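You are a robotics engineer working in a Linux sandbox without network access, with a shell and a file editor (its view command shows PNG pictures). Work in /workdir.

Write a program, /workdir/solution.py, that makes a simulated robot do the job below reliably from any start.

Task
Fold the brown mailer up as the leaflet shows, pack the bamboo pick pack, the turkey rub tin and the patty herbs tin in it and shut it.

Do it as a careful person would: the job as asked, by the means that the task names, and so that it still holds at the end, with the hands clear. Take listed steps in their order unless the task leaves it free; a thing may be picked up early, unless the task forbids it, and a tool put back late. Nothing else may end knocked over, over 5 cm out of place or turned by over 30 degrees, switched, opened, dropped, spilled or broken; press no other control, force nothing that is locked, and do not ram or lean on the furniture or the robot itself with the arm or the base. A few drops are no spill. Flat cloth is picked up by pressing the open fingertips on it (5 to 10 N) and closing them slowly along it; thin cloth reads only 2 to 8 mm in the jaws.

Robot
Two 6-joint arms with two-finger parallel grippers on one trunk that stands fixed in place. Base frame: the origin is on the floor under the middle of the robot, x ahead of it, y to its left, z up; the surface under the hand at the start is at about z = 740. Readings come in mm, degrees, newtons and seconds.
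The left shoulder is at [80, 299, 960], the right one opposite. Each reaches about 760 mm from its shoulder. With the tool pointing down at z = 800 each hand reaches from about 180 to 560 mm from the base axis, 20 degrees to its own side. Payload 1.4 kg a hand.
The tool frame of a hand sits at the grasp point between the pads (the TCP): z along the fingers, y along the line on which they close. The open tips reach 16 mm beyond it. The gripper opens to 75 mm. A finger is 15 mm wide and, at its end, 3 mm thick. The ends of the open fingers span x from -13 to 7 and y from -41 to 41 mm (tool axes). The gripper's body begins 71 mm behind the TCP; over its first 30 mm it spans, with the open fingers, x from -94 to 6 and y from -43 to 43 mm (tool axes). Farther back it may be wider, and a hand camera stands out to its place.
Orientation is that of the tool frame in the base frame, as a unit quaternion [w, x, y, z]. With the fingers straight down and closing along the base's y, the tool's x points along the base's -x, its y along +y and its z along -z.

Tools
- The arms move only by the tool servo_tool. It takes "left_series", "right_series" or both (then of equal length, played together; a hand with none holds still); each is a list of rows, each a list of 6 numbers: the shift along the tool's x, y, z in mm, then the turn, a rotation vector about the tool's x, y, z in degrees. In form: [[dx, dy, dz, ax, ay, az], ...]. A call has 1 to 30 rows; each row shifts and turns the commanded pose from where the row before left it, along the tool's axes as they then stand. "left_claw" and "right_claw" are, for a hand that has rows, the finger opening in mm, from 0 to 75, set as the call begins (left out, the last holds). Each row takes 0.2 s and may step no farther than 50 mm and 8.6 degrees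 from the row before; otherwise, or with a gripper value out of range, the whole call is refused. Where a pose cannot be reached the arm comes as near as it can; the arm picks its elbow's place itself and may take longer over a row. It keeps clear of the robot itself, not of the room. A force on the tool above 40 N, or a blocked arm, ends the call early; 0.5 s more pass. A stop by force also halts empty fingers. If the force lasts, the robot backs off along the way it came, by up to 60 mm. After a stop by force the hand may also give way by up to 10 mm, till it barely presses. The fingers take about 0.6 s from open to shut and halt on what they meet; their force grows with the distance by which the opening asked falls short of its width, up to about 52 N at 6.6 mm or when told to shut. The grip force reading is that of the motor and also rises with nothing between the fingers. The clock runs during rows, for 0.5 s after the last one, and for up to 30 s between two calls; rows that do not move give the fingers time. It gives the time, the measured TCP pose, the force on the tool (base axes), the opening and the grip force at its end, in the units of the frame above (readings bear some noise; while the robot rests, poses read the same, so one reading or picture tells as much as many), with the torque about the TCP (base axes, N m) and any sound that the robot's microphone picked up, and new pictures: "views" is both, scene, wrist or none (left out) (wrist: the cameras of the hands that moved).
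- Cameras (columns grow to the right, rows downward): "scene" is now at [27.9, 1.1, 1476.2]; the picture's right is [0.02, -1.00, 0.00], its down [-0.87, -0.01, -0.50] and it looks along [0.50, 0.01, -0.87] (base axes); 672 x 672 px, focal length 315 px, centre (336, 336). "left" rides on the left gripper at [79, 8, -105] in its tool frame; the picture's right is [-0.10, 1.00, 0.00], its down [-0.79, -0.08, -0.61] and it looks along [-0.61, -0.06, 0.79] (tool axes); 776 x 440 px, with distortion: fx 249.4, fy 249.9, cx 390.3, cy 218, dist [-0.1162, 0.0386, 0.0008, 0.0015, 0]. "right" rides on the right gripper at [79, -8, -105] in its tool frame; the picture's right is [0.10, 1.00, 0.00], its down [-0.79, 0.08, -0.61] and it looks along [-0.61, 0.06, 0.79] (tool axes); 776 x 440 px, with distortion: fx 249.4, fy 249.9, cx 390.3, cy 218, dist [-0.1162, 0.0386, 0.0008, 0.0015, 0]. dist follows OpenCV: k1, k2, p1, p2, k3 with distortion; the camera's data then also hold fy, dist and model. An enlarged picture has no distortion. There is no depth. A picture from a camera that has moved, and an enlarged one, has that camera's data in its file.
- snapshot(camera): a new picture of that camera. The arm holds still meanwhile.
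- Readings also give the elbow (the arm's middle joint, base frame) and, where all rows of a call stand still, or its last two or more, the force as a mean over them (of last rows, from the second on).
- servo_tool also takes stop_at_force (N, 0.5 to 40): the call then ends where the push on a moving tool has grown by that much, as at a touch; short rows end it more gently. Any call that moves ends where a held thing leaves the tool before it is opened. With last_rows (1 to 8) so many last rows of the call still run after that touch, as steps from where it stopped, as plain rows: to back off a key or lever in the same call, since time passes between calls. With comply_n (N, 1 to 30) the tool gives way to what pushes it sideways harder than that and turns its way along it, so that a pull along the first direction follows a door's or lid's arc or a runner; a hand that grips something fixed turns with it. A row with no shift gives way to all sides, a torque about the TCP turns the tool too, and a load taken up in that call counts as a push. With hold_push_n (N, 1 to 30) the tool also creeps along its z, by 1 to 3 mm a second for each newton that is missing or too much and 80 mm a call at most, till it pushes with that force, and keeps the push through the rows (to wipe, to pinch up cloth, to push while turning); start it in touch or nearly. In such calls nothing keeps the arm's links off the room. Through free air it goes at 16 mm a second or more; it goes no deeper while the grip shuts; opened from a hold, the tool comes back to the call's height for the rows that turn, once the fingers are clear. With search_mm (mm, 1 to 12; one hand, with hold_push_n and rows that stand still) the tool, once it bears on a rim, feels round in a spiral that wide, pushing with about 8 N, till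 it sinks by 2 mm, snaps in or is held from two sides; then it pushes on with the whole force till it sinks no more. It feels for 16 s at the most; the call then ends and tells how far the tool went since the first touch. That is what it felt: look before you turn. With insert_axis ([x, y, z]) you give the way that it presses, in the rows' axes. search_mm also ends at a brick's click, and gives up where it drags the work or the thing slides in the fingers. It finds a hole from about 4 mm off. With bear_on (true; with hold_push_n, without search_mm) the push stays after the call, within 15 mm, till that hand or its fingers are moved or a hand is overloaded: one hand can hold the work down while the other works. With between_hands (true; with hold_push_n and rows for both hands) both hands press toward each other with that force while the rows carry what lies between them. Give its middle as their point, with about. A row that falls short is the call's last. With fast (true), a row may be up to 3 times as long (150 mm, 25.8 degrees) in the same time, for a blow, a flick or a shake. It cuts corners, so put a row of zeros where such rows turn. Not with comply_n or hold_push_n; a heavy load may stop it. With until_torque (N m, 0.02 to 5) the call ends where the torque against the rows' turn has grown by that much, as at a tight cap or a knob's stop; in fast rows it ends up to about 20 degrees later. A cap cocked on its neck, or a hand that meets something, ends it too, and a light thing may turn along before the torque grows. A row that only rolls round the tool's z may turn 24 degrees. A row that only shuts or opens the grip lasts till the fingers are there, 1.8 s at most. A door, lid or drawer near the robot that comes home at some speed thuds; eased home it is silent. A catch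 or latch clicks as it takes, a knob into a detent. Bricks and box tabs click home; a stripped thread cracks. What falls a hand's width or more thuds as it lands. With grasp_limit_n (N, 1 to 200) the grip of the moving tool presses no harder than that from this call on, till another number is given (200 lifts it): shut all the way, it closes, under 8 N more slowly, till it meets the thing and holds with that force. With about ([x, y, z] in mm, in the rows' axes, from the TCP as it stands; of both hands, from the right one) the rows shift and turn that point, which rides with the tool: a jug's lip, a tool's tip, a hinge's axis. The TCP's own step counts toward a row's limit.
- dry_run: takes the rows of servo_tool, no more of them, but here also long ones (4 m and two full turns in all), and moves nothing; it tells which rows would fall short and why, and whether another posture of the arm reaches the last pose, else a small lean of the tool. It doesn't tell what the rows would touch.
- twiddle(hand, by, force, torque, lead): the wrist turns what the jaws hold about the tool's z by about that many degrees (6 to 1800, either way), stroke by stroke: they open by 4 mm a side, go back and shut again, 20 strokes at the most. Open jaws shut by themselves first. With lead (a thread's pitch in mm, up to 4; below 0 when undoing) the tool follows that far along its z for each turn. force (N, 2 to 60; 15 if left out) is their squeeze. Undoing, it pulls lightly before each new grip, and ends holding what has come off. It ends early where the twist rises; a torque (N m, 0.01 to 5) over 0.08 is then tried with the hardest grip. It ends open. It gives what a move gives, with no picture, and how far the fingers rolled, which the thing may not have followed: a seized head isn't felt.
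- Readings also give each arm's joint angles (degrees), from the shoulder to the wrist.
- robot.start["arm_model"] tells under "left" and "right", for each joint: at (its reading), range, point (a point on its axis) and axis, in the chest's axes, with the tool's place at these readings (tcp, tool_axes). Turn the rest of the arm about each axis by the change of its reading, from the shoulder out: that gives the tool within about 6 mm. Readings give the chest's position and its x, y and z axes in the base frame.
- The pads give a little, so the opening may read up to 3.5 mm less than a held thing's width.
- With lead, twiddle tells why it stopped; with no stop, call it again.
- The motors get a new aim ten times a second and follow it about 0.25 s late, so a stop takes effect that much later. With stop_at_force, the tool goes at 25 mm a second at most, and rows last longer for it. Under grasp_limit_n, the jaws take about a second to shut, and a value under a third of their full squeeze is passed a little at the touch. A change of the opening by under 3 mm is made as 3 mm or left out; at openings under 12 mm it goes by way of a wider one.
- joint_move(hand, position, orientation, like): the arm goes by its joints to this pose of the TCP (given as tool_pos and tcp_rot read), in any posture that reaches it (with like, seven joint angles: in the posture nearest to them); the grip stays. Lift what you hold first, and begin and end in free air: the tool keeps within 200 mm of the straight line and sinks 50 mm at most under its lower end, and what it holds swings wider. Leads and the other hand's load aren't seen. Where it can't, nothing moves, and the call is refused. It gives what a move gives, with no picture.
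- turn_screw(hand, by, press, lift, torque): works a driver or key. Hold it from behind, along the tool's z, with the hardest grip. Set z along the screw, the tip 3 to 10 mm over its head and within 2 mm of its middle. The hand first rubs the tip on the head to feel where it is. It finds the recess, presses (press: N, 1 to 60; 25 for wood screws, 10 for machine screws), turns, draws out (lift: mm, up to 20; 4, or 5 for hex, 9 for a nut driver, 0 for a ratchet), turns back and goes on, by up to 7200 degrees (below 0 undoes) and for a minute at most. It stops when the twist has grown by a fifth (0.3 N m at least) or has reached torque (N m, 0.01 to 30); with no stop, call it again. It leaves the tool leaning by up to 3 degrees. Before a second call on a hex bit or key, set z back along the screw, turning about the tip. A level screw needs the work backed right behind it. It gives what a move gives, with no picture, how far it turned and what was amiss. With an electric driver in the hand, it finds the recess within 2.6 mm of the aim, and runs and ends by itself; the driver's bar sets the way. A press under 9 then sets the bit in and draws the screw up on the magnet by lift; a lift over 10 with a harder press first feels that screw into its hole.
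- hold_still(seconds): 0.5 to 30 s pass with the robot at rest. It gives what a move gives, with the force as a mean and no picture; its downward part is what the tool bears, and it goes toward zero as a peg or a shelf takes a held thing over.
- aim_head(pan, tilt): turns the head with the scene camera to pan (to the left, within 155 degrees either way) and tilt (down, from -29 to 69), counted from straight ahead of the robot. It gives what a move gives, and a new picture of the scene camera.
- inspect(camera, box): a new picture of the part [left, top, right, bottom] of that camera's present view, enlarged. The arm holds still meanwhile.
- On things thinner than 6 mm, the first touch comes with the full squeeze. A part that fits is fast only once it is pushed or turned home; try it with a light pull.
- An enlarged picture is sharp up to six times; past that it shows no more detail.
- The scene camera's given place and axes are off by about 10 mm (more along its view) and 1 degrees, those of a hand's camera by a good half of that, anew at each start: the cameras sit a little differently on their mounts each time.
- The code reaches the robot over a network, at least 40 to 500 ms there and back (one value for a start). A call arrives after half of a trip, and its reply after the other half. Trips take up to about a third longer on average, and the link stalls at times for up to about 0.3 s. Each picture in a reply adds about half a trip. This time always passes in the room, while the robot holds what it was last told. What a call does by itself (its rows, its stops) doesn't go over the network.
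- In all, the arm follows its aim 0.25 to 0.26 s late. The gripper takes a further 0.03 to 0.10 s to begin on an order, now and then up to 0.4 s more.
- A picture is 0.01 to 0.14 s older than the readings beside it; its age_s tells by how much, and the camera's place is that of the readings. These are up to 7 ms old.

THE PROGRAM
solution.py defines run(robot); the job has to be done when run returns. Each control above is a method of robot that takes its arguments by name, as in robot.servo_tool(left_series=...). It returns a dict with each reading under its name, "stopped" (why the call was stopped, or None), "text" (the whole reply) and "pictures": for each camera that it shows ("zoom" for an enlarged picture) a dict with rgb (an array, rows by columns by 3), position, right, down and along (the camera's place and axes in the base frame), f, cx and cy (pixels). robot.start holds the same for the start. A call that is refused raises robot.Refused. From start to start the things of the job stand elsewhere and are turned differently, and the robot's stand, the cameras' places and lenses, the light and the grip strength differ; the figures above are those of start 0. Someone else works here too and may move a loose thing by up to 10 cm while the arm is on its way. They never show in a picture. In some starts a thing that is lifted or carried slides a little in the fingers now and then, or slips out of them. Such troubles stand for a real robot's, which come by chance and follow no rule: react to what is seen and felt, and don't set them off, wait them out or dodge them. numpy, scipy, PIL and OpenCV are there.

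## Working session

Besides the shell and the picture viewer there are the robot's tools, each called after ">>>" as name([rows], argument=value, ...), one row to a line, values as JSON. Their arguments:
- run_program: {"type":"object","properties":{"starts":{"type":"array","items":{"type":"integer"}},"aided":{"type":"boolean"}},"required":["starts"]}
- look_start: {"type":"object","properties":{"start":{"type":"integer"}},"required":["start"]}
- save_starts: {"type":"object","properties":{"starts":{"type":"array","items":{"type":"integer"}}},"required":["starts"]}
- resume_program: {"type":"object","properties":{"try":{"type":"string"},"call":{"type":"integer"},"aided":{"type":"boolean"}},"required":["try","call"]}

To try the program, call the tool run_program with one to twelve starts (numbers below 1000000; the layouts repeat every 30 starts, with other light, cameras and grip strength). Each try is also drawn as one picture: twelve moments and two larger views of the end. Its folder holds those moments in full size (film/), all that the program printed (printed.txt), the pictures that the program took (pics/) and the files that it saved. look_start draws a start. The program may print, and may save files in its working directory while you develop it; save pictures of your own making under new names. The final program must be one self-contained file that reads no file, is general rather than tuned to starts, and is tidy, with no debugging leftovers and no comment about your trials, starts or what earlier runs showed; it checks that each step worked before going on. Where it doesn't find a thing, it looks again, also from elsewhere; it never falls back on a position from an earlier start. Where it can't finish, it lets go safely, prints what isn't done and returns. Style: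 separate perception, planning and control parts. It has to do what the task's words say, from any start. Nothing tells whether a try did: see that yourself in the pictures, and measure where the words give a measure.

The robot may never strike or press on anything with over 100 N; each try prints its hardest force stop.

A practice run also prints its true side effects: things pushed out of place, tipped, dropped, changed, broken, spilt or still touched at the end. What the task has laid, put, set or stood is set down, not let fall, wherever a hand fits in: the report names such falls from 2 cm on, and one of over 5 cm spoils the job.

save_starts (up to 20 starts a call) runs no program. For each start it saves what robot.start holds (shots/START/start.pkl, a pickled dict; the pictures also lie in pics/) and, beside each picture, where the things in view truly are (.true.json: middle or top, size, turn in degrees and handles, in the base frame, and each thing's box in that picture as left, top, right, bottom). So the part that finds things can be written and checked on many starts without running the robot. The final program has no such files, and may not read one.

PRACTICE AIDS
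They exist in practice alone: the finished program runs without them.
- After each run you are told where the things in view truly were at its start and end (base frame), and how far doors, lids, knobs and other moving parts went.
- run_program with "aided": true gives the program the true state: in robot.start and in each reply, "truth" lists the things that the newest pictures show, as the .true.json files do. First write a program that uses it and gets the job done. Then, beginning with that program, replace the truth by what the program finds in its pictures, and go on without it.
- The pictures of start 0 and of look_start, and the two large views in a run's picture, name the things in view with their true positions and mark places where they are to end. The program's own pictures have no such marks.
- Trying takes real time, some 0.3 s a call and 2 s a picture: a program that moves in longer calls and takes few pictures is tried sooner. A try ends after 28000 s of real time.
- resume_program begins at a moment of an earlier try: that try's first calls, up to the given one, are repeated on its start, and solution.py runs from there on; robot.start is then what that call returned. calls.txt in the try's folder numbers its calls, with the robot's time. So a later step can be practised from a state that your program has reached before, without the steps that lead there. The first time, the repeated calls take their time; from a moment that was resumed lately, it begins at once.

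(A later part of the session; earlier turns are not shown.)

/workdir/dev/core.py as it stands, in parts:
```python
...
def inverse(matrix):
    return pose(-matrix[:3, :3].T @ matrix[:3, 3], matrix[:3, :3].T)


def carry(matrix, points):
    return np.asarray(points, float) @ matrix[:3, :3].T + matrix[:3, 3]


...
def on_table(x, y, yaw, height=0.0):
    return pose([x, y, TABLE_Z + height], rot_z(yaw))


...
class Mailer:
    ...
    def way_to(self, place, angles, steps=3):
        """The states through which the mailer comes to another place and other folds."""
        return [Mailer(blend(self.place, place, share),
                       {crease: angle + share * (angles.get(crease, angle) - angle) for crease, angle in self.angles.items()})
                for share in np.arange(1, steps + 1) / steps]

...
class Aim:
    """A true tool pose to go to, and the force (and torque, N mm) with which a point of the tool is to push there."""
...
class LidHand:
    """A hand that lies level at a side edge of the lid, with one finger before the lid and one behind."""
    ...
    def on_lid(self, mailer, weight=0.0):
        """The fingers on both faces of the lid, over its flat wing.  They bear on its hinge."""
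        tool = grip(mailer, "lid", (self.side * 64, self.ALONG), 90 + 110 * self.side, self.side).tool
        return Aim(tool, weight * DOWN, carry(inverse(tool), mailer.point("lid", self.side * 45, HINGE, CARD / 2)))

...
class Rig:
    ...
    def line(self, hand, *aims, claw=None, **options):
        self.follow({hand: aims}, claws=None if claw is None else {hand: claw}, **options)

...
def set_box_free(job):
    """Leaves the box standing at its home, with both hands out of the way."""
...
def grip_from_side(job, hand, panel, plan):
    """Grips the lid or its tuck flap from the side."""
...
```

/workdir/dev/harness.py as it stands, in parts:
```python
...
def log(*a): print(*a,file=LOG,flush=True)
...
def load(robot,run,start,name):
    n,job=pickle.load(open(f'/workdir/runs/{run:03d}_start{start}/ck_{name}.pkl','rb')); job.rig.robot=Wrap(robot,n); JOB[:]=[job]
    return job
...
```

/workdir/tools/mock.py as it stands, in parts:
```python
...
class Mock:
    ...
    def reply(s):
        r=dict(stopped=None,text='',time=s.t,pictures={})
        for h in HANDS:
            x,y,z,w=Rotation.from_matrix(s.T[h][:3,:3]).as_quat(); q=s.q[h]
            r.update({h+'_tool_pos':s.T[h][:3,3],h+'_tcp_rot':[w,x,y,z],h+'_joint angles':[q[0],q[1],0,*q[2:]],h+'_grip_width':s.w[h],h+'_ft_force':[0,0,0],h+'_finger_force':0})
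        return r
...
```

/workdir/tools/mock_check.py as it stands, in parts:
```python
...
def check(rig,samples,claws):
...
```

```bash
cd /workdir && cut -c1-210 runs/074_start43/log.txt | head -110
```

```text
=== 12 shut the lid call 429
430 set_box_free>park:1871  l<1,-0,-0|-0,-0,0|62.2> r<3,-1,2|-0,-0,-1|0.0> [433,-9,-90] BAM(3,35,12) TUR(38,-12,13) PAT(-34,-11,13) w-2 F90
433 LOOK fold_lid_down>set_box_free:2328 [427.6 -14.7] -90.9  F91 B89 L-12 | off 0 a0.92  t=645 real=6
434 grip_from_side>stand_by:1874  r<2,-3,1|-1,0,-1|0.0> [433,-9,-90] BAM(3,35,12) TUR(38,-12,13) PAT(-34,-11,13) L-14 F90 B89
435 fold_lid_down>grip_from_side:2455  r<3,1,1|-1,0,-0|50.2> [433,-9,-90] BAM(3,35,12) TUR(38,-12,13) PAT(-34,-11,13) L-14 B89 F90 w-2
436 grip_from_side>settle:1773  r<1,-1,-1|-1,0,-0|50.2> 
439 LOOK fold_lid_down>grip_from_side:2457 [427.5 -14.8] -90.8  F91 B88 L-11 | off 0 a0.85  t=652 real=15
440 fold_lid_down>grip_from_side:2458  r<0,-0,1|-1,0,-1|50.2> [433,-7,-90] BAM(3,35,12) TUR(38,-12,13) PAT(-34,-11,13) L-13 B89 F90 w-2
441 grip_from_side>pinch:1940  r<-0,-1,3|-1,0,-1|2.1> [435,-7,-90] BAM(2,34,12) TUR(38,-13,13) PAT(-34,-12,13) L-13 B89 F90 w-2
442 fold_lid_down>stand_lid_up:2465  r<3,-2,-0|-2,1,-6|2.1> [430,10,-91] BAM(1,33,12) TUR(37,-17,13) PAT(-35,-16,13) L4 B91 F90 w-2
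445 LOOK fold_lid_down>stand_lid_up:2467 [423.7   4.4] -91.7  F91 B90 L7 | off 4 a0.85  t=658 real=33
446 g>fold_wing:2475  l<-1,1,-1|0,1,-0|75.0> [430,10,-91] BAM(1,33,12) TUR(37,-17,13) PAT(-35,-16,13) L4 w-2 B91 F90
447 g>fold_wing:2476  l<0,0,-1|-0,0,-0|75.0> r<3,-2,0|-2,1,-6|2.1> [430,10,-91] BAM(1,33,12) TUR(37,-17,13) PAT(-35,-16,13) w-2 L4 B91
448 g>fold_wing:2477  l<3,3,2|1,1,0|75.0> r<0,-5,0|-4,-1,-7|2.1> [429,11,-91] BAM(1,34,12) TUR(37,-17,13) PAT(-35,-16,13) w-145 L5 B91
449 g>fold_wing:2479  l<5,-5,-1|-0,-0,0|45.0> r<2,-3,1|-4,1,-6|2.1> [430,11,-91] BAM(1,33,12) TUR(37,-18,13) PAT(-35,-17,13) w-138 L4 B91
450 g>fold_wing:2481  l<4,-5,-2|-0,-0,0|14.2> r<1,-4,1|-3,1,-6|2.1> [428,11,-91] BAM(0,33,12) TUR(37,-17,13) PAT(-35,-17,13) w-160 L4 B91
451 fold_wing>let_go:1881  l<-0,0,-1|-0,-0,0|14.2> r<2,-3,-0|-2,1,-6|2.1> [428,11,-91] BAM(0,33,12) TUR(37,-17,13) PAT(-35,-17,13) w-161 L4 B91
452 fold_wing>let_go:1883  l<-1,-3,-2|0,0,0|26.2> r<2,-3,-0|-2,1,-6|2.1> [428,11,-91] BAM(0,33,12) TUR(37,-17,13) PAT(-35,-17,13) w-147 L4 B91
453 fold_wing>let_go:1886  l<-1,1,-0|0,-0,0|26.2> r<2,-3,-0|-2,1,-6|2.1> [428,11,-91] BAM(0,33,12) TUR(37,-17,13) PAT(-35,-17,13) w-88 L4 B91
454 fold_wing>stand_by:1874  l<1,0,-1|-0,-0,1|26.2> [428,11,-91] BAM(0,33,12) TUR(37,-17,13) PAT(-35,-17,13) L4 B91 F90 w-88
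457 LOOK g>fold_wing:2485 [421.8   5.5] -91.2  F91 B90 L6 w-88 | off 3 a0.78  t=678 real=111
  TRUE [420.8   5.9] -91.4 tilt -0 L4 w-88 
461 grip_from_side>stand_by:1874  l<0,2,-0|-0,0,0|26.2> 
462 fold_lid_down>grip_from_side:2455  l<0,-0,-1|0,1,0|36.1> [428,11,-91] BAM(0,33,12) TUR(37,-17,13) PAT(-35,-17,13) L4 w-88 B91 F90
465 LOOK fold_lid_down>grip_from_side:2457 [421.9   5.6] -91.3  F91 B91 L5 w-88 | off 0 a0.75  t=686 real=145
466 fold_lid_down>grip_from_side:2458  l<1,-1,-0|-0,0,-0|36.1> r<2,-3,-0|-2,1,-6|2.1> 
467 grip_from_side>pinch:1940  l<1,-1,-1|-0,0,0|1.9> r<2,-3,-0|-2,1,-6|2.1> [428,11,-91] BAM(0,33,12) TUR(37,-17,13) PAT(-35,-17,13) T-2 L4 w-88 B91 F90
468 g>roll_tuck:2495  l<-1,-1,-1|1,0,-4|1.9> r<0,0,3|-1,0,-1|2.1> [440,4,-96] BAM(2,33,12) TUR(37,-21,13) PAT(-34,-20,13) w-88 T90 B91
469 roll_tuck>let_go:1881  r<0,-0,-0|-0,-0,-0|2.1> l<-1,-2,-0|1,0,-6|2.1> [440,4,-96] BAM(2,33,12) TUR(37,-21,13) PAT(-34,-20,13) w-88 T89 B91
470 roll_tuck>let_go:1883  r<-0,-1,0|-0,-0,-0|30.1> l<-1,-2,-0|1,0,-6|2.1> [440,4,-96] BAM(2,33,12) TUR(37,-21,13) PAT(-34,-20,13) w-88 T90 B91
471 roll_tuck>let_go:1886  r<2,-3,-3|-1,1,-0|30.1> l<-1,-2,-0|1,0,-6|2.1> [440,4,-96] BAM(2,33,12) TUR(37,-21,13) PAT(-34,-20,13) w-88 T89
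472 roll_tuck>stand_by:1874  r<3,-1,0|-0,0,-1|30.1> [440,4,-96] BAM(2,33,12) TUR(37,-21,13) PAT(-34,-20,13) w-88 T89 B91 F90
475 LOOK g>roll_tuck:2499 [433.9  -2. ] -96.7  F91 B90 T88 w-88 | off 4 a0.86  t=702 real=212
  TRUE [432.5  -1.6] -96.7 tilt -0 w-88 T89 
479 g>fold_wing:2475  r<1,-1,1|-1,0,-0|74.5> [440,4,-96] BAM(2,33,12) TUR(37,-21,13) PAT(-34,-20,13) w-88 T89 B91
480 g>fold_wing:2476  r<1,-1,-0|-1,0,-0|74.5> l<-1,-2,-0|1,1,-6|2.1> [440,4,-96] BAM(2,33,12) TUR(37,-21,13) PAT(-34,-20,13) w-88 T89
481 g>fold_wing:2477  r<0,3,3|-2,1,-1|74.5> l<2,-6,-1|3,-2,-6|1.9> [440,3,-97] BAM(1,33,12) TUR(38,-21,13) PAT(-35,-19,13) w+143 w-88 L3 T88 B91
482 g>fold_wing:2479  r<-1,-5,0|-1,0,-0|44.7> l<1,-3,-1|2,1,-5|1.9> [441,3,-97] BAM(2,32,12) TUR(38,-22,13) PAT(-35,-20,13) w+136 w-88 L2 T88 B90
483 g>fold_wing:2481  r<-2,-5,0|-1,0,-1|13.9> l<1,-3,-0|2,1,-5|1.9> [440,2,-97] BAM(1,33,12) TUR(37,-21,13) PAT(-35,-19,13) w+159 w-88 L2 T88 B91
484 fold_wing>let_go:1881  r<2,1,0|-1,-0,-0|13.9> l<-0,-2,-0|1,1,-5|1.9> [440,2,-97] BAM(1,33,12) TUR(37,-21,13) PAT(-35,-19,13) w+158 w-88 L2 T88 B91
485 fold_wing>let_go:1883  r<2,-1,-1|-1,0,-0|26.1> l<-0,-3,-1|1,1,-5|1.9> [440,2,-97] BAM(1,33,12) TUR(37,-21,13) PAT(-35,-19,13) w+146 w-88 L2 T88 B91
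486 fold_wing>let_go:1886  r<2,-2,-3|-1,1,0|25.9> l<-0,-3,-1|1,1,-5|1.9> [440,2,-97] BAM(1,33,12) TUR(37,-21,13) PAT(-35,-19,13) w-88 w+88 T88 L2
487 fold_wing>stand_by:1874  r<1,-2,1|-0,0,-1|25.9> [440,2,-97] BAM(1,33,12) TUR(37,-21,13) PAT(-35,-19,13) w-88 T88 L2 B91 w+88 F90
490 LOOK g>fold_wing:2485 [434.1  -3.8] -97.7  F91 B91 T87 w+90 w-88 | off 4 a0.83  t=721 real=280
  TRUE [432.6  -3.5] -97.8 tilt -0 w-88 T88 L2 w+88 
494 g>fork_tuck:2505  r<2,-2,-0|0,-1,0|74.5> [440,2,-97] BAM(1,33,12) TUR(37,-21,13) PAT(-35,-19,13) w-88 w+88 T88 L2
495 fork_tuck>settle:1773  r<1,-1,-0|-0,-0,0|74.5> [440,2,-97] BAM(1,33,12) TUR(37,-21,13) PAT(-35,-19,13) w-88 w+88 T88 L3
498 LOOK g>fork_tuck:2507 [434.1  -3.8] -97.7  F91 B91 T87 w+91 w-89 | off 0 a0.84  t=726 real=300
499 g>fork_tuck:2509  r<0,-0,0|-1,0,-0|74.5> [440,2,-97] BAM(1,33,12) TUR(37,-21,13) PAT(-35,-19,13) T88 w-88 L3 w+88 B91
500 g>fork_tuck:2512  r<0,0,-2|-1,0,-3|64.6> l<-0,-3,0|1,1,-2|2.1> [440,2,-97] BAM(1,33,12) TUR(37,-21,13) PAT(-35,-19,13) T87 w-88 L3 w+88 B91
501 fork_tuck>let_go:1881  l<-1,-1,1|1,0,-1|1.9> r<1,1,-2|-1,0,-3|64.6> 
502 fork_tuck>let_go:1883  l<-1,-0,0|0,0,-0|10.0> r<1,-1,-2|-1,0,-3|64.6> [440,2,-97] BAM(1,33,12) TUR(37,-21,13) PAT(-35,-19,13) T86 w-88 L4 w+88 B91
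503 fork_tuck>let_go:1886  l<-0,-0,-1|0,0,-0|10.0> r<1,-1,-2|-1,0,-3|64.6> [440,2,-97] BAM(1,33,12) TUR(37,-21,13) PAT(-35,-19,13) T86 L4 w+88 w-88 B91
504 fork_tuck>stand_by:1874  l<1,-1,-2|-0,0,1|10.0> [440,2,-97] BAM(1,33,12) TUR(37,-21,13) PAT(-35,-19,13) T87 L4 w+88 w-88 B91 F90
  TRUE [432.8  -3.6] -97.9 tilt -0 T87 L4 w+88 w-88 [ 28.6 245.7  23.4]
508 g>lower_lid:2521  r<1,-4,-6|-0,0,-5|62.1> [440,2,-97] BAM(1,33,12) TUR(37,-21,13) PAT(-35,-19,13) T94 L13 w+88 B91 w-88 F90
  TRUE [432.9  -3.6] -98.0 tilt -0 T94 L13 w+88 w-88 [ 28.6 248.5  25.4]
512 g>lower_lid:2521  r<2,-6,-7|-1,1,-5|57.4> [440,2,-97] BAM(1,33,12) TUR(37,-21,13) PAT(-35,-19,13) T99 L21 w+88 B91 w-88 F90
  TRUE [432.7  -3.6] -98.0 tilt -0 T99 L21 w+88 w-88 [ 29.5 248.9  24.9]
516 g>lower_lid:2521  r<3,-8,-9|-1,1,-5|54.8> [440,2,-97] BAM(1,32,12) TUR(37,-21,13) PAT(-35,-20,13) T103 L30 w+88 B91 F90 w-88
  TRUE [432.6  -3.8] -97.9 tilt -0 T103 L30 w+88 w-88 [ 30.3 250.8  24.6]
520 g>lower_lid:2521  r<4,-8,-9|-1,1,-5|51.1> [440,2,-97] BAM(1,32,12) TUR(38,-22,13) PAT(-35,-20,13) T109 L38 w+88 F90 B91 w-88
  TRUE [432.4  -3.8] -98.2 tilt -0 T109 L38 w+88 w-88 [ 31.1 251.7  23.7]
524 g>lower_lid:2521  r<2,-10,-12|-2,2,-5|48.6> [440,2,-97] BAM(1,32,12) TUR(37,-22,13) PAT(-35,-20,13) T110 L58 w+88 F90 B91 w-88
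  TRUE [432.3  -3.8] -98.1 tilt -0 T110 L58 w+88 w-88 [ 29.9 252.4  21.2]
530 LOOK fold_lid_down>tuck_in:2529 [433.6  -4.3] -98.0  F90 B93 L56 T109 w+91 w-88 | off 1 a0.83  t=750 real=377
531 g>lower_lid:2521  r<-4,-2,1|-4,5,-7|48.0> [447,4,-98] BAM(0,33,12) TUR(36,-20,13) PAT(-36,-19,13) T105 L69 F89 w+89 B90 w-89
  TRUE [439.7  -1.8] -98.6 tilt -0 T104 L69 w+89 w-89 [ 27.8 254.7  15.7]
535 g>hand_lid_over:2536  l<3,-3,-0|-0,0,0|0.0> [447,4,-98] BAM(0,33,12) TUR(36,-20,13) PAT(-36,-19,13) T104 L69 F89 w+89 w-89 B90
536 g>hand_lid_over:2537  l<1,-1,1|0,-0,-2|0.0> r<-4,-1,3|-4,5,-4|48.1> [448,4,-98] BAM(0,32,12) TUR(36,-21,13) PAT(-36,-20,13) T104 L71 F89 w+89 w-89
537 hand_lid_over>let_go:1881  r<-3,-1,2|-5,4,-4|48.1> [449,5,-97] BAM(1,32,12) TUR(36,-22,13) PAT(-36,-21,13) T102 L72 F89 w+89 w-89
538 hand_lid_over>let_go:1883  r<-2,1,3|-5,4,-4|52.0> [449,6,-97] BAM(2,32,12) TUR(37,-22,13) PAT(-35,-20,13) T102 L72 F89 w+89 w-89
539 hand_lid_over>let_go:1886  r<-1,2,-0|-3,3,-2|52.0> [449,6,-97] BAM(1,32,12) TUR(37,-22,13) PAT(-35,-20,13) T102 L72 F89 w-89 w+89
540 hand_lid_over>stand_by:1874  r<3,1,3|-1,1,-2|52.0> [449,6,-97] BAM(1,32,12) TUR(37,-22,13) PAT(-35,-20,13) T102 L72 F89 w-89 B90 w+89
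543 LOOK g>hand_lid_over:2543 [442.5  -0.5] -98.1  F88 B91 L92 T85 w+91 w-88 | off 10 a0.86 ERR T-17 L+20 t=765 real=428
  TRUE [441.4  -0. ] -98.1 tilt -0 T102 L72 w-89 w+89 
547 g>press_lid_home:2549  l<0,-6,-0|0,1,-13|0.0> [449,6,-97] BAM(1,32,12) TUR(37,-22,13) PAT(-35,-20,13) L92 F89 T88 w-89 B91 w+89
548 g>press_lid_home:2551  l<3,-1,-2|-1,0,1|0.0> 
549 press_lid_home>stand_by:1874  l<0,1,-3|-0,-0,1|0.0> [449,6,-97] BAM(1,32,12) TUR(37,-22,13) PAT(-35,-20,13) w-89 w+89 L92 F89
552 LOOK g>press_lid_home:2553 [442.9  -0.7] -98.0  F89 B92 L91 T86 w+93 w-93 | off 1 a0.90  t=775 real=453
  TRUE [441.5  -0. ] -98.2 tilt -0 w-89 w+89 L92 T88 
556 shut>park:1871  l<1,2,-0|0,-0,-0|0.0> r<1,-1,1|-0,0,-1|52.0> [449,6,-97] BAM(1,32,12) TUR(37,-22,13) PAT(-35,-20,13) w+89 w-89 F89
END call 556
```

```bash
cd /workdir && cat /tmp/shutchk.py; cat /tmp/scan9.py; cat old/src_v1/68_shut.py
```

```text
import sys,glob,pickle,os; sys.path.insert(0,'/workdir/dev'); sys.path.insert(0,'/workdir/tools'); os.chdir('/tmp')
import harness; from harness import *
def sights_of(d):
    return [Sight(fat(v),d['levels'][k],[p for h in HANDS for p in d['arms'][h].body(d['joints'][h],d['openings'][h])[slice(0,3) if h==k else slice(None)]]) for k,v in d['views'].items()]
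if __name__=='__main__':
  for run in sorted(glob.glob('/workdir/runs/06[4-7]_*')+glob.glob('/workdir/runs/072_*')):
    for f in sorted(glob.glob(run+'/look_*.pkl'))[-2:]:
        d=pickle.load(open(f,'rb'))
        if 'press_lid' not in d['where']: continue
        S=sights_of(d); t=d['truth']; o=''
        for name,m in (('shut',t.folded({'lid':90,'tuck':90})),('80',t.folded({'lid':80,'tuck':92})),('52/50',t.folded({'lid':52,'tuck':50})),('45/66',t.folded({'lid':45,'tuck':66}))):
            o+=f' {name}:'+','.join(f'{s.support(SeenEdges(m,s.eye),4):.0f}' for s in S)
        print(f[-24:],f"L{t.angles['lid']:.0f} T{t.angles['tuck']:.0f}",o)
import sys,glob,pickle,os; sys.path.insert(0,'/workdir/dev'); os.chdir('/tmp')
import harness
from vis import *
from builtins import print
np.set_printoptions(precision=1,suppress=True,linewidth=200)
arms=[]
for f in sorted(glob.glob('/workdir/runs/06[4-7]_*/ck_12.pkl')):
    n,job=pickle.load(open(f,'rb')); arms.append(job.rig.arms)
    if len(sys.argv)>1: print(f[14:25],job.rig.arms['left'].errors[:6],job.rig.arms['right'].errors[:6],job.mailer.angles['lid'].round(),job.mailer.angles['tuck'].round(),job.mailer.angles['wing-'].round(),job.mailer.angles['wing+'].round())
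BOX={'back':90,'front':90,**{k+s:v for k,v in DOUBLE_WALL.items() for s in '+-'}}
def worst(hand,T):
    r=[]
    for A in arms:
        a=A[hand]; q=a.solve(T,READY_JOINTS)
        if q is None: return ' --  '
        mm=np.minimum(q-a.limits[:,0],a.limits[:,1]-q); r.append((mm.min(),mm.argmin()+1))
    return '%3dJ%d'%(round(min(r)[0]),min(r)[1])
L,R=LidHand('left'),LidHand('right')
for home in (420,435):
  for dx,dyaw in ((0,0),(8,-2),(8,2),(-8,2),(-8,-2)):
    m0=Mailer(on_table(home+dx,0,-90+dyaw),{**BOX,'lid':-12}); m=Mailer(on_table(home+dx,5,-91.5+dyaw),{**BOX,'lid':6,'tuck':-3}); t=Mailer(on_table(home+12+dx,-5,-97+dyaw),{**BOX,'lid':-1,'tuck':91})
    print(home,dx,dyaw,*[worst(h,T) for h,T in (('right',backed_off(R.on_lid(m0).tool,90)),('right',R.on_lid(m0).tool),('right',R.on_lid(m).tool),('left',backed_off(L.folding(m,0,gap=22).tool,40)),('left',L.folding(m,130).tool),('left',backed_off(L.on_edge(m).tool,75)),('left',backed_off(L.on_tuck(m).tool,55)),('left',L.on_tuck(m).tool))],'|',min(worst('left',L.on_tuck(u).tool) for u in m.way_to(t.place,t.angles,7)),
      *[worst(h,T) for h,T in (('right',backed_off(R.folding(t,0,gap=22).tool,40)),('right',R.folding(t,130).tool),('right',backed_off(R.on_edge(t).tool,75)),('right',shifted(Fork(t).aim(gap=10).tool,t.direction('floor',85,0,0))),('left',backed_off(L.on_tuck(t).tool,45)))])
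# ======================================================================================
# Steps: the lid
# ======================================================================================

def clamp_lid(job, hand):
    rig, fingers = job.rig, LidHand(hand)

    def open_clamp():
        return pose(fingers.clamp(job.mailer).tool[:3, 3], fingers.clamp(job.mailer.folded({"lid": -6})).tool[:3, :3])

    job.stand_by(hand)
    rig.swing({hand: backed_off(open_clamp(), 100)}, claws={hand: 55})
    rig.settle(hand, within=2)
    job.look()
    mailer = job.mailer
    job.work(hand, open_clamp(), speed=90)
    job.pinch(hand, fingers.clamp(mailer), "lid")
    job.expect({"lid": 12})
    job.work(hand, fingers.clamp(mailer, 5), fingers.clamp(job.mailer, 5), speed=60)
    job.holder = hand
    job.look()


def fold_wing(job, hand):
    """Rolls a wing on to the lid with one finger, and pinches both."""
    rig, fingers, mailer = job.rig, LidHand(hand), job.mailer
    start = mailer.angles[fingers.wing]
    ready = fingers.folding(mailer, start, gap=22)
    rig.swing({hand: backed_off(ready.tool, 40)}, claws={hand: WIDE_OPEN})
    job.work(hand, ready, fingers.folding(mailer, start, gap=6), speed=90)
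    job.work(hand, *[fingers.folding(mailer, angle, 3.3 * min((angle - start) / 15, 1))
                     for angle in np.linspace(start, 130, 11)[1:]], speed=80)
    job.work(hand, fingers.pinching(mailer), claw=45, speed=40, wait=1)
    job.pinch(hand, fingers.pinching(mailer), "lid", layers=2)
    job.expect({fingers.wing: 172})
    rig.follow({hand: [fingers.clamp(mailer, 4)], other(hand): [LidHand(other(hand)).clamp(mailer, 1)]})
    job.holder = hand
    job.look()


def let_go_of_lid(job, hand, opening, distance):
    tool, job.holder = job.rig.tool(hand), other(hand)
    job.work(hand, tool)
    del job.grips[hand]
    job.work(hand, tool, claw=opening, wait=2)
    job.work(hand, backed_off(LidHand(hand).clamp(job.mailer).tool, distance))


def lower_lid(job, angle):
    """Both hands lower the lid part of the way, and slide the mailer to where the right wrist can go on."""
    mailer, place = job.mailer, on_table(480, 0, -82)
    states = [mailer.moved(blend(mailer.place, place, share)).folded({"lid": (1 - share) * mailer.angles["lid"] + share * angle})
              for share in np.linspace(0, 1, 6)[1:]]
    job.rig.follow({hand: [LidHand(hand).clamp(state, 2.5) for state in states] for hand in HANDS}, speed=70)
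    job.mailer = states[-1]
    job.look()


def tuck_in(job):
    """The left hand folds the tuck flap under the lid, and the right one lowers it behind the front wall."""
    rig, mailer = job.rig, job.mailer
    force = job.push_through(tuck_sweep(mailer), 122, speed=70)
    states = [mailer.folded({"lid": angle}) for angle in np.linspace(mailer.angles["lid"], 66, 4)[1:]]
    pushes = [tuck_sweep(state).aim(122, force) for state in states]
    rig.follow({"left": pushes, "right": [LidHand("right").clamp(state, 5).against(push) for state, push in zip(states, pushes)]},
               speed=50)
    job.mailer = states[-1].folded({"tuck": 102})
    job.work("left", tuck_sweep(job.mailer).aim(108, 1), tuck_sweep(job.mailer).aim(100, gap=15), speed=70)
    job.look()


def hand_lid_over(job):
    """The left hand comes on top of the lid, and the right one lets go of it."""
    job.work("left", raised(job.rig.goal["left"].tool, 55), lid_press(job.mailer, gap=15), lid_press(job.mailer, 2), speed=90)
    job.holder = None
    job.let_go("right", opening=11)
    job.stand_by("right")
    job.expect({"wing+": 102})
    job.look()


def press_lid_home(job):
    rig, mailer = job.rig, job.mailer
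    presses = [(max(angle, mailer.angles["lid"]), force) for angle, force in ((75, 4), (83, 5), (90, 7), (90, 12))]
    rig.line("left", *[lid_press(mailer.folded({"lid": angle}), force) for angle, force in presses], speed=50, wait=3)
    job.expect({"lid": 90, "tuck": 90, "wing+": 100, "wing-": 100})
    rig.line("left", lid_press(job.mailer), lid_press(job.mailer, gap=50), speed=80)
    job.stand_by("left")
    job.look()


def jog_mailer(job):
    """Gives the mailer a few short pushes from behind, so that a tin which has crept under the tuck flap slides back."""
    rig, mailer = job.rig, job.mailer
    rig.swing({"left": jog(mailer, 85, 125)}, claws={"left": 0})
    rig.line("left", jog(mailer, 85))
    rig.line("left", *[jog(mailer, y) for y in (48, 75, 36, 63, 24, 51)], speed=200)
    rig.line("left", jog(mailer, 51, 125))
    job.mailer = mailer.moved(mailer.place @ pose([0, -38, 0]))
    job.stand_by("left")
    job.look()


def fold_lid_down(job):
    set_box_free(job)
    clamp_lid(job, "left")
    job.stand_by("right")
    fold_wing(job, "right")
    let_go_of_lid(job, "left", 30, 95)
    fold_wing(job, "left")
    lower_lid(job, 53)
    let_go_of_lid(job, "left", 18, 60)
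    job.expect({"wing-": 102})
    job.look()
    tuck_in(job)
    hand_lid_over(job)
    press_lid_home(job)


def shut(job):
    if job.mailer.angles["lid"] < 60:
        fold_lid_down(job)
    for _ in range(2):
        if job.mailer.angles["lid"] < 86:
            jog_mailer(job)
            job.rig.swing({"left": lid_press(job.mailer, gap=50).tool})
            press_lid_home(job)
    job.park(*HANDS)
    if job.mailer.angles["lid"] < 86:
        raise Trouble("the lid doesn't stay shut")
```

```bash
cd /workdir && cp -r src old/src_u3a
cat > solution.py <<'EOF'
import sys; sys.path.insert(0,'/workdir/dev')
from harness import *
def show(job,tag):
    r=job.rig.reply['truth']; m=[u for u in r if u['name']=='brown mailer'][0]; I=inverse(on_table(*m['centre'][:2],m['yaw']))
    log('  ##',tag,m['centre'],m['yaw'],m['tilt'],*[carry(I,t['centre'])[:2] for t in r if t['name'][:3] in('bam','tur','pat')])
@quiet
def run(robot):
    job=load(robot,67,43,12); job.step_name='shut'
    set_box_free(job)
    grip_from_side(job,'right','lid',LidHand('right').on_lid); show(job,'grip')
    R=LidHand('right')
    def move(tag,place,lid,w,speed,drag=0.0):
        states=job.mailer.way_to(place,{'lid':lid}); d=(place-job.mailer.place)[:3,3]; f=drag*d/max(np.linalg.norm(d),5)
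        aims=[R.on_lid(s,w) for s in [job.mailer]+states]
        job.rig.line('right',aims[0],*[Aim(a.tool,a.force+f,a.point) for a in aims[1:]],aims[-1],speed=speed); job.mailer=states[-1]; show(job,tag)
    at=job.layout.at; p0=job.mailer.place
    move('lid only w5',p0,8,5,60)
    move('y+ w5 60',at(y=5,yaw=-1.5),8,5,60,1.5)
    move('y- w5 25',p0,8,5,25,1.5)
    move('y+ w3 60',at(y=5,yaw=-1.5),8,3,60,1)
    move('x+ lid-1 w3 50',at(ahead=12,y=-5,yaw=-7),-1,3,50,1)
    move('x- w3 50',at(y=5,yaw=-1.5),-1,3,50,1)
    move('x+ w1 50',at(ahead=12,y=-5,yaw=-7),-1,1,50)
    move('x- w1 50',at(y=5,yaw=-1.5),-1,1,50)
    move('x+ w3 20',at(ahead=12,y=-5,yaw=-7),-1,3,20,1)
    move('x- w3 200',at(ahead=-10,y=-5,yaw=-7),-1,3,200,1)
    move('x+ w3 20',at(ahead=12,y=-5,yaw=-7),-1,3,20,1)
EOF
```

```text
(no output)
```

>>> resume_program(try="067_start43", call=429, aided=true)

```text
start 43: the program ran to its end; ended at 677 s after 22 calls; force stops 0; side effects: kit lid is still touched; kit right dust is still touched; picture: runs/075_start43/film.png
truly, at the start (base frame, mm): brown mailer middle [385.0, 28.0, 741.0], turned -110.0 degrees; bamboo pick pack middle [477.0, -376.0, 749.0], turned -66.0 degrees; brown mailer inside top [389.0, 27.0, 743.0], turned -110.0 degrees; turkey rub tin middle [453.0, 363.0, 750.0], turned 59.0 degrees; patty herbs tin middle [554.0, 234.0, 750.0], turned 90.0 degrees; brown mailer left front ear middle [344.0, 170.0, 741.0], turned to -0.0 degrees (shut 90.0, open 0.0); brown mailer left wall top middle [440.0, 183.0, 741.0], turned to 0.0 degrees (shut 90.0, open 0.0); brown mailer left outer wall middle [429.0, 151.0, 741.0], turned to -0.0 degrees (shut 90.0, open 0.0); brown mailer left inner wall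 middle [452.0, 216.0, 741.0], turned to 0.0 degrees (shut 90.0, open 0.0); brown mailer right wall top middle [330.0, -127.0, 741.0], turned to 0.0 degrees (shut 90.0, open 0.0); brown mailer right inner wall middle [319.0, -160.0, 741.0], turned to 0.0 degrees (shut 90.0, open 0.0); brown mailer right outer wall middle [342.0, -94.0, 741.0], turned to -0.0 degrees (shut 90.0, open 0.0); brown mailer right front ear middle [263.0, -56.0, 741.0], turned to -0.0 degrees (shut 90.0, open 0.0); brown mailer front wall middle [302.0, 57.0, 741.0], turned to 0.0 degrees (shut 90.0, open 0.0); brown mailer right back ear middle [427.0, -114.0, 741.0], turned to 0.0 degrees (shut 90.0, open 0.0); brown mailer left back ear middle [507.0, 112.0, 741.0], turned to 0.0 degrees (shut 90.0, open 0.0)
truly, at the end (base frame, mm): brown mailer middle [435.0, 3.0, 742.0], turned -97.0 degrees; bamboo pick pack middle [466.0, -2.0, 752.0], turned 84.0 degrees; brown mailer inside top [439.0, 2.0, 743.0], turned -97.0 degrees; turkey rub tin middle [409.0, -32.0, 753.0], turned 42.0 degrees; patty herbs tin middle [417.0, 40.0, 753.0], turned 93.0 degrees; brown mailer right lid wing middle [483.0, -114.0, 860.0], turned to 0.1 degrees (shut 90.0, open 0.0); brown mailer lid middle [496.0, -4.0, 859.0], turned to -4.0 degrees (shut 90.0, open 0.0); brown mailer right wall top middle [424.0, -92.0, 805.0], turned to 80.8 degrees (shut 90.0, open 0.0); brown mailer right inner wall middle [425.0, -88.0, 775.0], turned to 98.5 degrees (shut 90.0, open 0.0); brown mailer right outer wall middle [424.0, -95.0, 773.0], turned to 89.6 degrees (shut 90.0, open 0.0); brown mailer tuck flap middle [502.0, -5.0, 942.0], turned to -1.2 degrees (shut 90.0, open 0.0); brown mailer back wall middle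 [492.0, -4.0, 773.0], turned to 89.8 degrees (shut 90.0, open 0.0); brown mailer front wall middle [379.0, 9.0, 773.0], turned to 90.2 degrees (shut 90.0, open 0.0); brown mailer left lid wing middle [507.0, 105.0, 860.0], turned to 2.2 degrees (shut 90.0, open 0.0); brown mailer left wall top middle [446.0, 97.0, 805.0], turned to 80.3 degrees (shut 90.0, open 0.0); brown mailer left inner wall middle [446.0, 93.0, 775.0], turned to 99.0 degrees (shut 90.0, open 0.0)
truly, parts that move: brown mailer left front ear turns from 90 (shut) to 0 (open) degrees: -0 at the start, -0 to -0 on the way, -0 at the end; brown mailer left wall top turns from 90 (shut) to 0 (open) degrees: 0 at the start, 0 to 80.3 on the way, 80.3 at the end; brown mailer left outer wall turns from 90 (shut) to 0 (open) degrees: -0 at the start, -0 to 89.6 on the way, 89.6 at the end; brown mailer left inner wall turns from 90 (shut) to 0 (open) degrees: 0 at the start, 0 to 99 on the way, 99 at the end; brown mailer right wall top turns from 90 (shut) to 0 (open) degrees: 0 at the start, 0 to 80.8 on the way, 80.8 at the end; brown mailer right inner wall turns from 90 (shut) to 0 (open) degrees: 0 at the start, 0 to 98.5 on the way, 98.5 at the end; brown mailer right outer wall turns from 90 (shut) to 0 (open) degrees: -0 at the start, -0 to 89.6 on the way, 89.6 at the end; brown mailer right front ear turns from 90 (shut) to 0 (open) degrees: -0 at the start, -0 to -0 on the way, -0 at the end
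```

```bash
cd /workdir && grep -v LOOK runs/075_start43/log.txt | cut -c1-170 | tail -26
```

```text
435 grip_from_side:2455  r<1,-1,1|-1,0,-0|50.2> [433,-9,-90] BAM(3,35,12) TUR(38,-12,13) PAT(-34,-11,13) L-14 B89 F90 w-2
439 grip_from_side:2458  r<1,-1,1|-0,-0,-0|50.2> [433,-7,-90] BAM(3,35,12) TUR(38,-12,13) PAT(-34,-11,13) L-13 B89 F90 w-2
440 grip_from_side>pinch:1940  r<1,-0,2|-0,-0,-0|2.1> [436,-7,-90] BAM(2,34,12) TUR(38,-13,13) PAT(-34,-13,13) L-12 B89 F90 w-2
  ## grip [436.0, -7.0, 742.0] -90.0 0 [ 2. 34.] [ 38. -13.] [-34. -13.]
441 move:15  r<2,-3,0|-1,0,-5|2.1> [436,-6,-90] BAM(3,34,12) TUR(39,-13,13) PAT(-33,-13,13) L4 B91 F90 w-2
  ## lid only w5 [436.0, -6.0, 741.0] -90.0 0 [ 3. 34.] [ 39. -13.] [-33. -13.]
442 move:15  r<7,-2,-1|-3,1,-7|2.1> [430,9,-91] BAM(2,33,12) TUR(38,-16,13) PAT(-34,-16,13) L5 B91 F90 w-2
  ## y+ w5 60 [430.0, 9.0, 742.0] -91.0 0 [ 2.4 33. ] [ 38.3 -16.3] [-33.7 -15.6]
443 move:15  r<-0,-7,-0|-1,1,-5|2.1> [430,-3,-90] BAM(1,34,12) TUR(38,-16,13) PAT(-35,-16,13) L4 B91 F90 w-2
  ## y- w5 25 [430.0, -3.0, 742.0] -90.0 0 [ 1. 34.] [ 38. -16.] [-35. -16.]
444 move:15  r<6,-1,0|-3,1,-5|2.1> [431,8,-91] BAM(0,32,12) TUR(37,-20,13) PAT(-35,-20,13) L4 B91 F90 w-2
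  ## y+ w3 60 [431.0, 8.0, 741.0] -91.0 0 [ 0.4 32. ] [ 37.4 -20.4] [-34.7 -19.6]
445 move:15  r<1,-3,0|-1,0,-3|2.1> [438,5,-96] BAM(1,32,12) TUR(37,-20,13) PAT(-34,-20,13) L-3 B91 F90 w-2
  ## x+ lid-1 w3 50 [438.0, 5.0, 742.0] -96.0 0 [ 0.6 32.2] [ 37.3 -20.2] [-34.1 -19.7]
446 move:15  r<6,3,-0|-2,0,-4|2.1> [435,9,-92] BAM(1,32,12) TUR(39,-21,13) PAT(-34,-21,13) L-3 B91 F90 w-2
  ## x- w3 50 [435.0, 9.0, 741.0] -92.0 0 [ 0.9 32.1] [ 38.7 -20.7] [-34.3 -21.2]
447 move:15  r<0,-1,1|-0,0,-1|2.1> [441,6,-96] BAM(1,31,12) TUR(37,-21,13) PAT(-35,-21,14) L-3 B91 F90 w-2
  ## x+ w1 50 [441.0, 6.0, 742.0] -96.0 0 [ 0.7 31.2] [ 37.4 -21.2] [-35.  -20.8]
448 move:15  r<5,4,1|-1,-0,-2|2.1> [436,9,-92] BAM(1,32,12) TUR(38,-22,13) PAT(-35,-21,13) L-2 B91 F90 w-2
  ## x- w1 50 [436.0, 9.0, 741.0] -92.0 0 [ 0.9 32.1] [ 37.8 -21.7] [-35.3 -21.2]
449 move:15  r<0,0,0|-0,-0,-3|2.1> [442,6,-96] BAM(1,32,12) TUR(38,-21,13) PAT(-35,-21,14) L-2 B91 F90 w-2
  ## x+ w3 20 [442.0, 6.0, 742.0] -96.0 0 [ 0.6 32.2] [ 38.4 -21.1] [-35.  -20.8]
450 move:15  r<3,4,1|-1,0,-3|2.1> [426,1,-97] BAM(0,31,12) TUR(38,-22,13) PAT(-35,-21,13) L-3 B91 F90 w-2
  ## x- w3 200 [426.0, 1.0, 742.0] -97.0 0 [ 0.2 31.3] [ 37.9 -21.5] [-34.7 -21.4]
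451 move:15  r<4,-6,0|-3,1,-4|2.1> [435,3,-97] BAM(1,31,12) TUR(38,-22,13) PAT(-35,-22,13) L-4 B90 F90 w-2
  ## x+ w3 20 [435.0, 3.0, 742.0] -97.0 0 [ 1.2 31.4] [ 37.9 -21.5] [-34.5 -22.4]
```

```bash
cd /workdir && for d in runs/06[4-7]_*; do [ -f $d/ck_12.pkl ] || continue; a=$(awk '/=== 12/{f=1} f&&/TUR/{print; exit}' $d/log.txt | grep -o '\[4[^]]*\]\|BAM([^)]*)\|TUR([^)]*)\|PAT([^)]*)' | tr '\n' ' '); b=$(grep TUR $d/log.txt | tail -1 | grep -o 'BAM([^)]*)\|TUR([^)]*)\|PAT([^)]*)' | tr '\n' ' '); echo "${d:5} $a -> $b"; done; sed -n 1,400p src/42_table_plan.py | grep -n "def nudge" -A22; grep -n "class Layout" -A32 src/42_table_plan.py
```

```text
064_start31  -> 
064_start33  -> 
064_start34  -> 
064_start36  -> 
064_start37  -> 
064_start40  -> 
065_start31 [420,-1,-90] BAM(5,33,12) TUR(38,-16,13) PAT(-33,-18,13)  -> BAM(4,30,12) TUR(38,-25,13) PAT(-34,-27,13) 
067_start38 [429,-7,-91] BAM(3,35,12) TUR(39,-12,13) PAT(-32,-13,13)  -> BAM(2,34,12) TUR(38,-16,13) PAT(-33,-17,13) 
067_start41 [444,-13,-93] BAM(0,35,12) TUR(36,-12,13) PAT(-34,-12,13)  -> BAM(0,33,12) TUR(36,-15,13) PAT(-35,-16,13) 
067_start42 [434,-5,-92] BAM(-0,35,12) TUR(37,-13,13) PAT(-34,-12,13)  -> BAM(-0,33,12) TUR(38,-17,13) PAT(-34,-16,13) 
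067_start43 [433,-9,-90] BAM(3,35,12) TUR(38,-12,13) PAT(-34,-11,13)  -> BAM(2,33,12) TUR(37,-17,13) PAT(-35,-17,13) 
067_start45 [437,-4,-91] BAM(3,35,12) TUR(37,-12,13) PAT(-34,-12,13)  -> BAM(2,33,12) TUR(38,-19,13) PAT(-35,-20,13) 
067_start47 [424,-10,-91] BAM(5,35,12) TUR(37,-12,13) PAT(-34,-12,13)  -> BAM(5,33,12) TUR(36,-18,13) PAT(-35,-20,13) 
160:def nudge(mailer, hand, item, place):
161-    """The way of the shut fingers that bring an item to its berth: a tin by its top, the pack from the front."""
162-    start, end = place[:2, 3], np.array(item.berth, float)
163-    if item.round:
164-        top, drag = CARD + item.height, 1.5 * unit([*(end - start), 0]) + 3 * DOWN
165-        spots = [(*start, top + 8), (*start, top - 2, 3 * DOWN), (*end, top - 2, drag), (*end, top + 5)]
166-    else:
167-        before, front = max(start[1] - item.width / 2 - 13, -36), end[1] - item.width / 2 + 2
168-        spots = [(start[0], before, 35), (start[0], before, 11), (start[0], front, 11), (start[0], front - 20, 14)]
169-    return [reach_in(mailer, hand, *spot) for spot in [(*spots[0][:2], 100), *spots, (spots[-1][0], -15, 100)]]
170-
171-
47:class Layout:
48-    """Where on the table the work is done, and where the things wait for it."""
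49-
50-    def __init__(self, table, arms):
51-        self.table, self.arms = table, arms
52-        self.home = np.clip(table.front + 70, 420, 435)
53-        flat_places = [on_table(x, 0, -90) for x in np.arange(self.home, 325, -5)]
54-        self.flat = next((place for place in flat_places if table.room(carry(place, BORDER)).min() > 22), flat_places[-1])
55-
56-    def at(self, ahead=0.0, y=0.0, yaw=0.0):
57-        """A place of the mailer near its home, with its front to the robot."""
58-        return on_table(self.home + ahead, y, yaw - 90)
59-
60-    def is_handy(self, item, places):
61-        """Whether an item lies where a hand can take it from above."""
62-        spot = places[item][:3, 3]
63-        distance = self.arms[hand_for(places[item])].bearing(spot)[1]
64-        return distance < (490 if item.round else 430) and spot[0] > 290 and gap_to_others(item, spot, places) > 15
65-
66-    def is_stowed(self, item, places):
67-        return self.is_handy(item, places) and abs(places[item][1, 3]) > 335 + item.radius
68-
69-    def stowage(self, item, places, obstacles):
70-        """The best spot beside the work to which an item can be slid in a straight line."""
71-        start = places[item][:3, 3]
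72-        obstacles = np.vstack([obstacles] + [carry(place, thing.corners) for thing, place in places.items() if thing is not item])
73-        nearest, farthest = max(self.table.front + 45 + item.radius, 325), 510 if item.round else 455
74-        spots = [np.array([x, np.sign(start[1]) * (y + item.radius), TABLE_Z])
75-                 for x in np.linspace(nearest, farthest, 2 + (nearest < 335)) for y in (362, 405)]
76-        return min(spots, key=lambda spot: np.linalg.norm(spot - start)
77-                   + 20 * max(35 - gap_to_others(item, spot, places), 0)
78-                   + 20 * max(item.radius + 12 - distance_to_way(obstacles, start, spot), 0)
79-                   + 20 * max(item.radius + 35 - self.table.room(spot)[0], 0))
```

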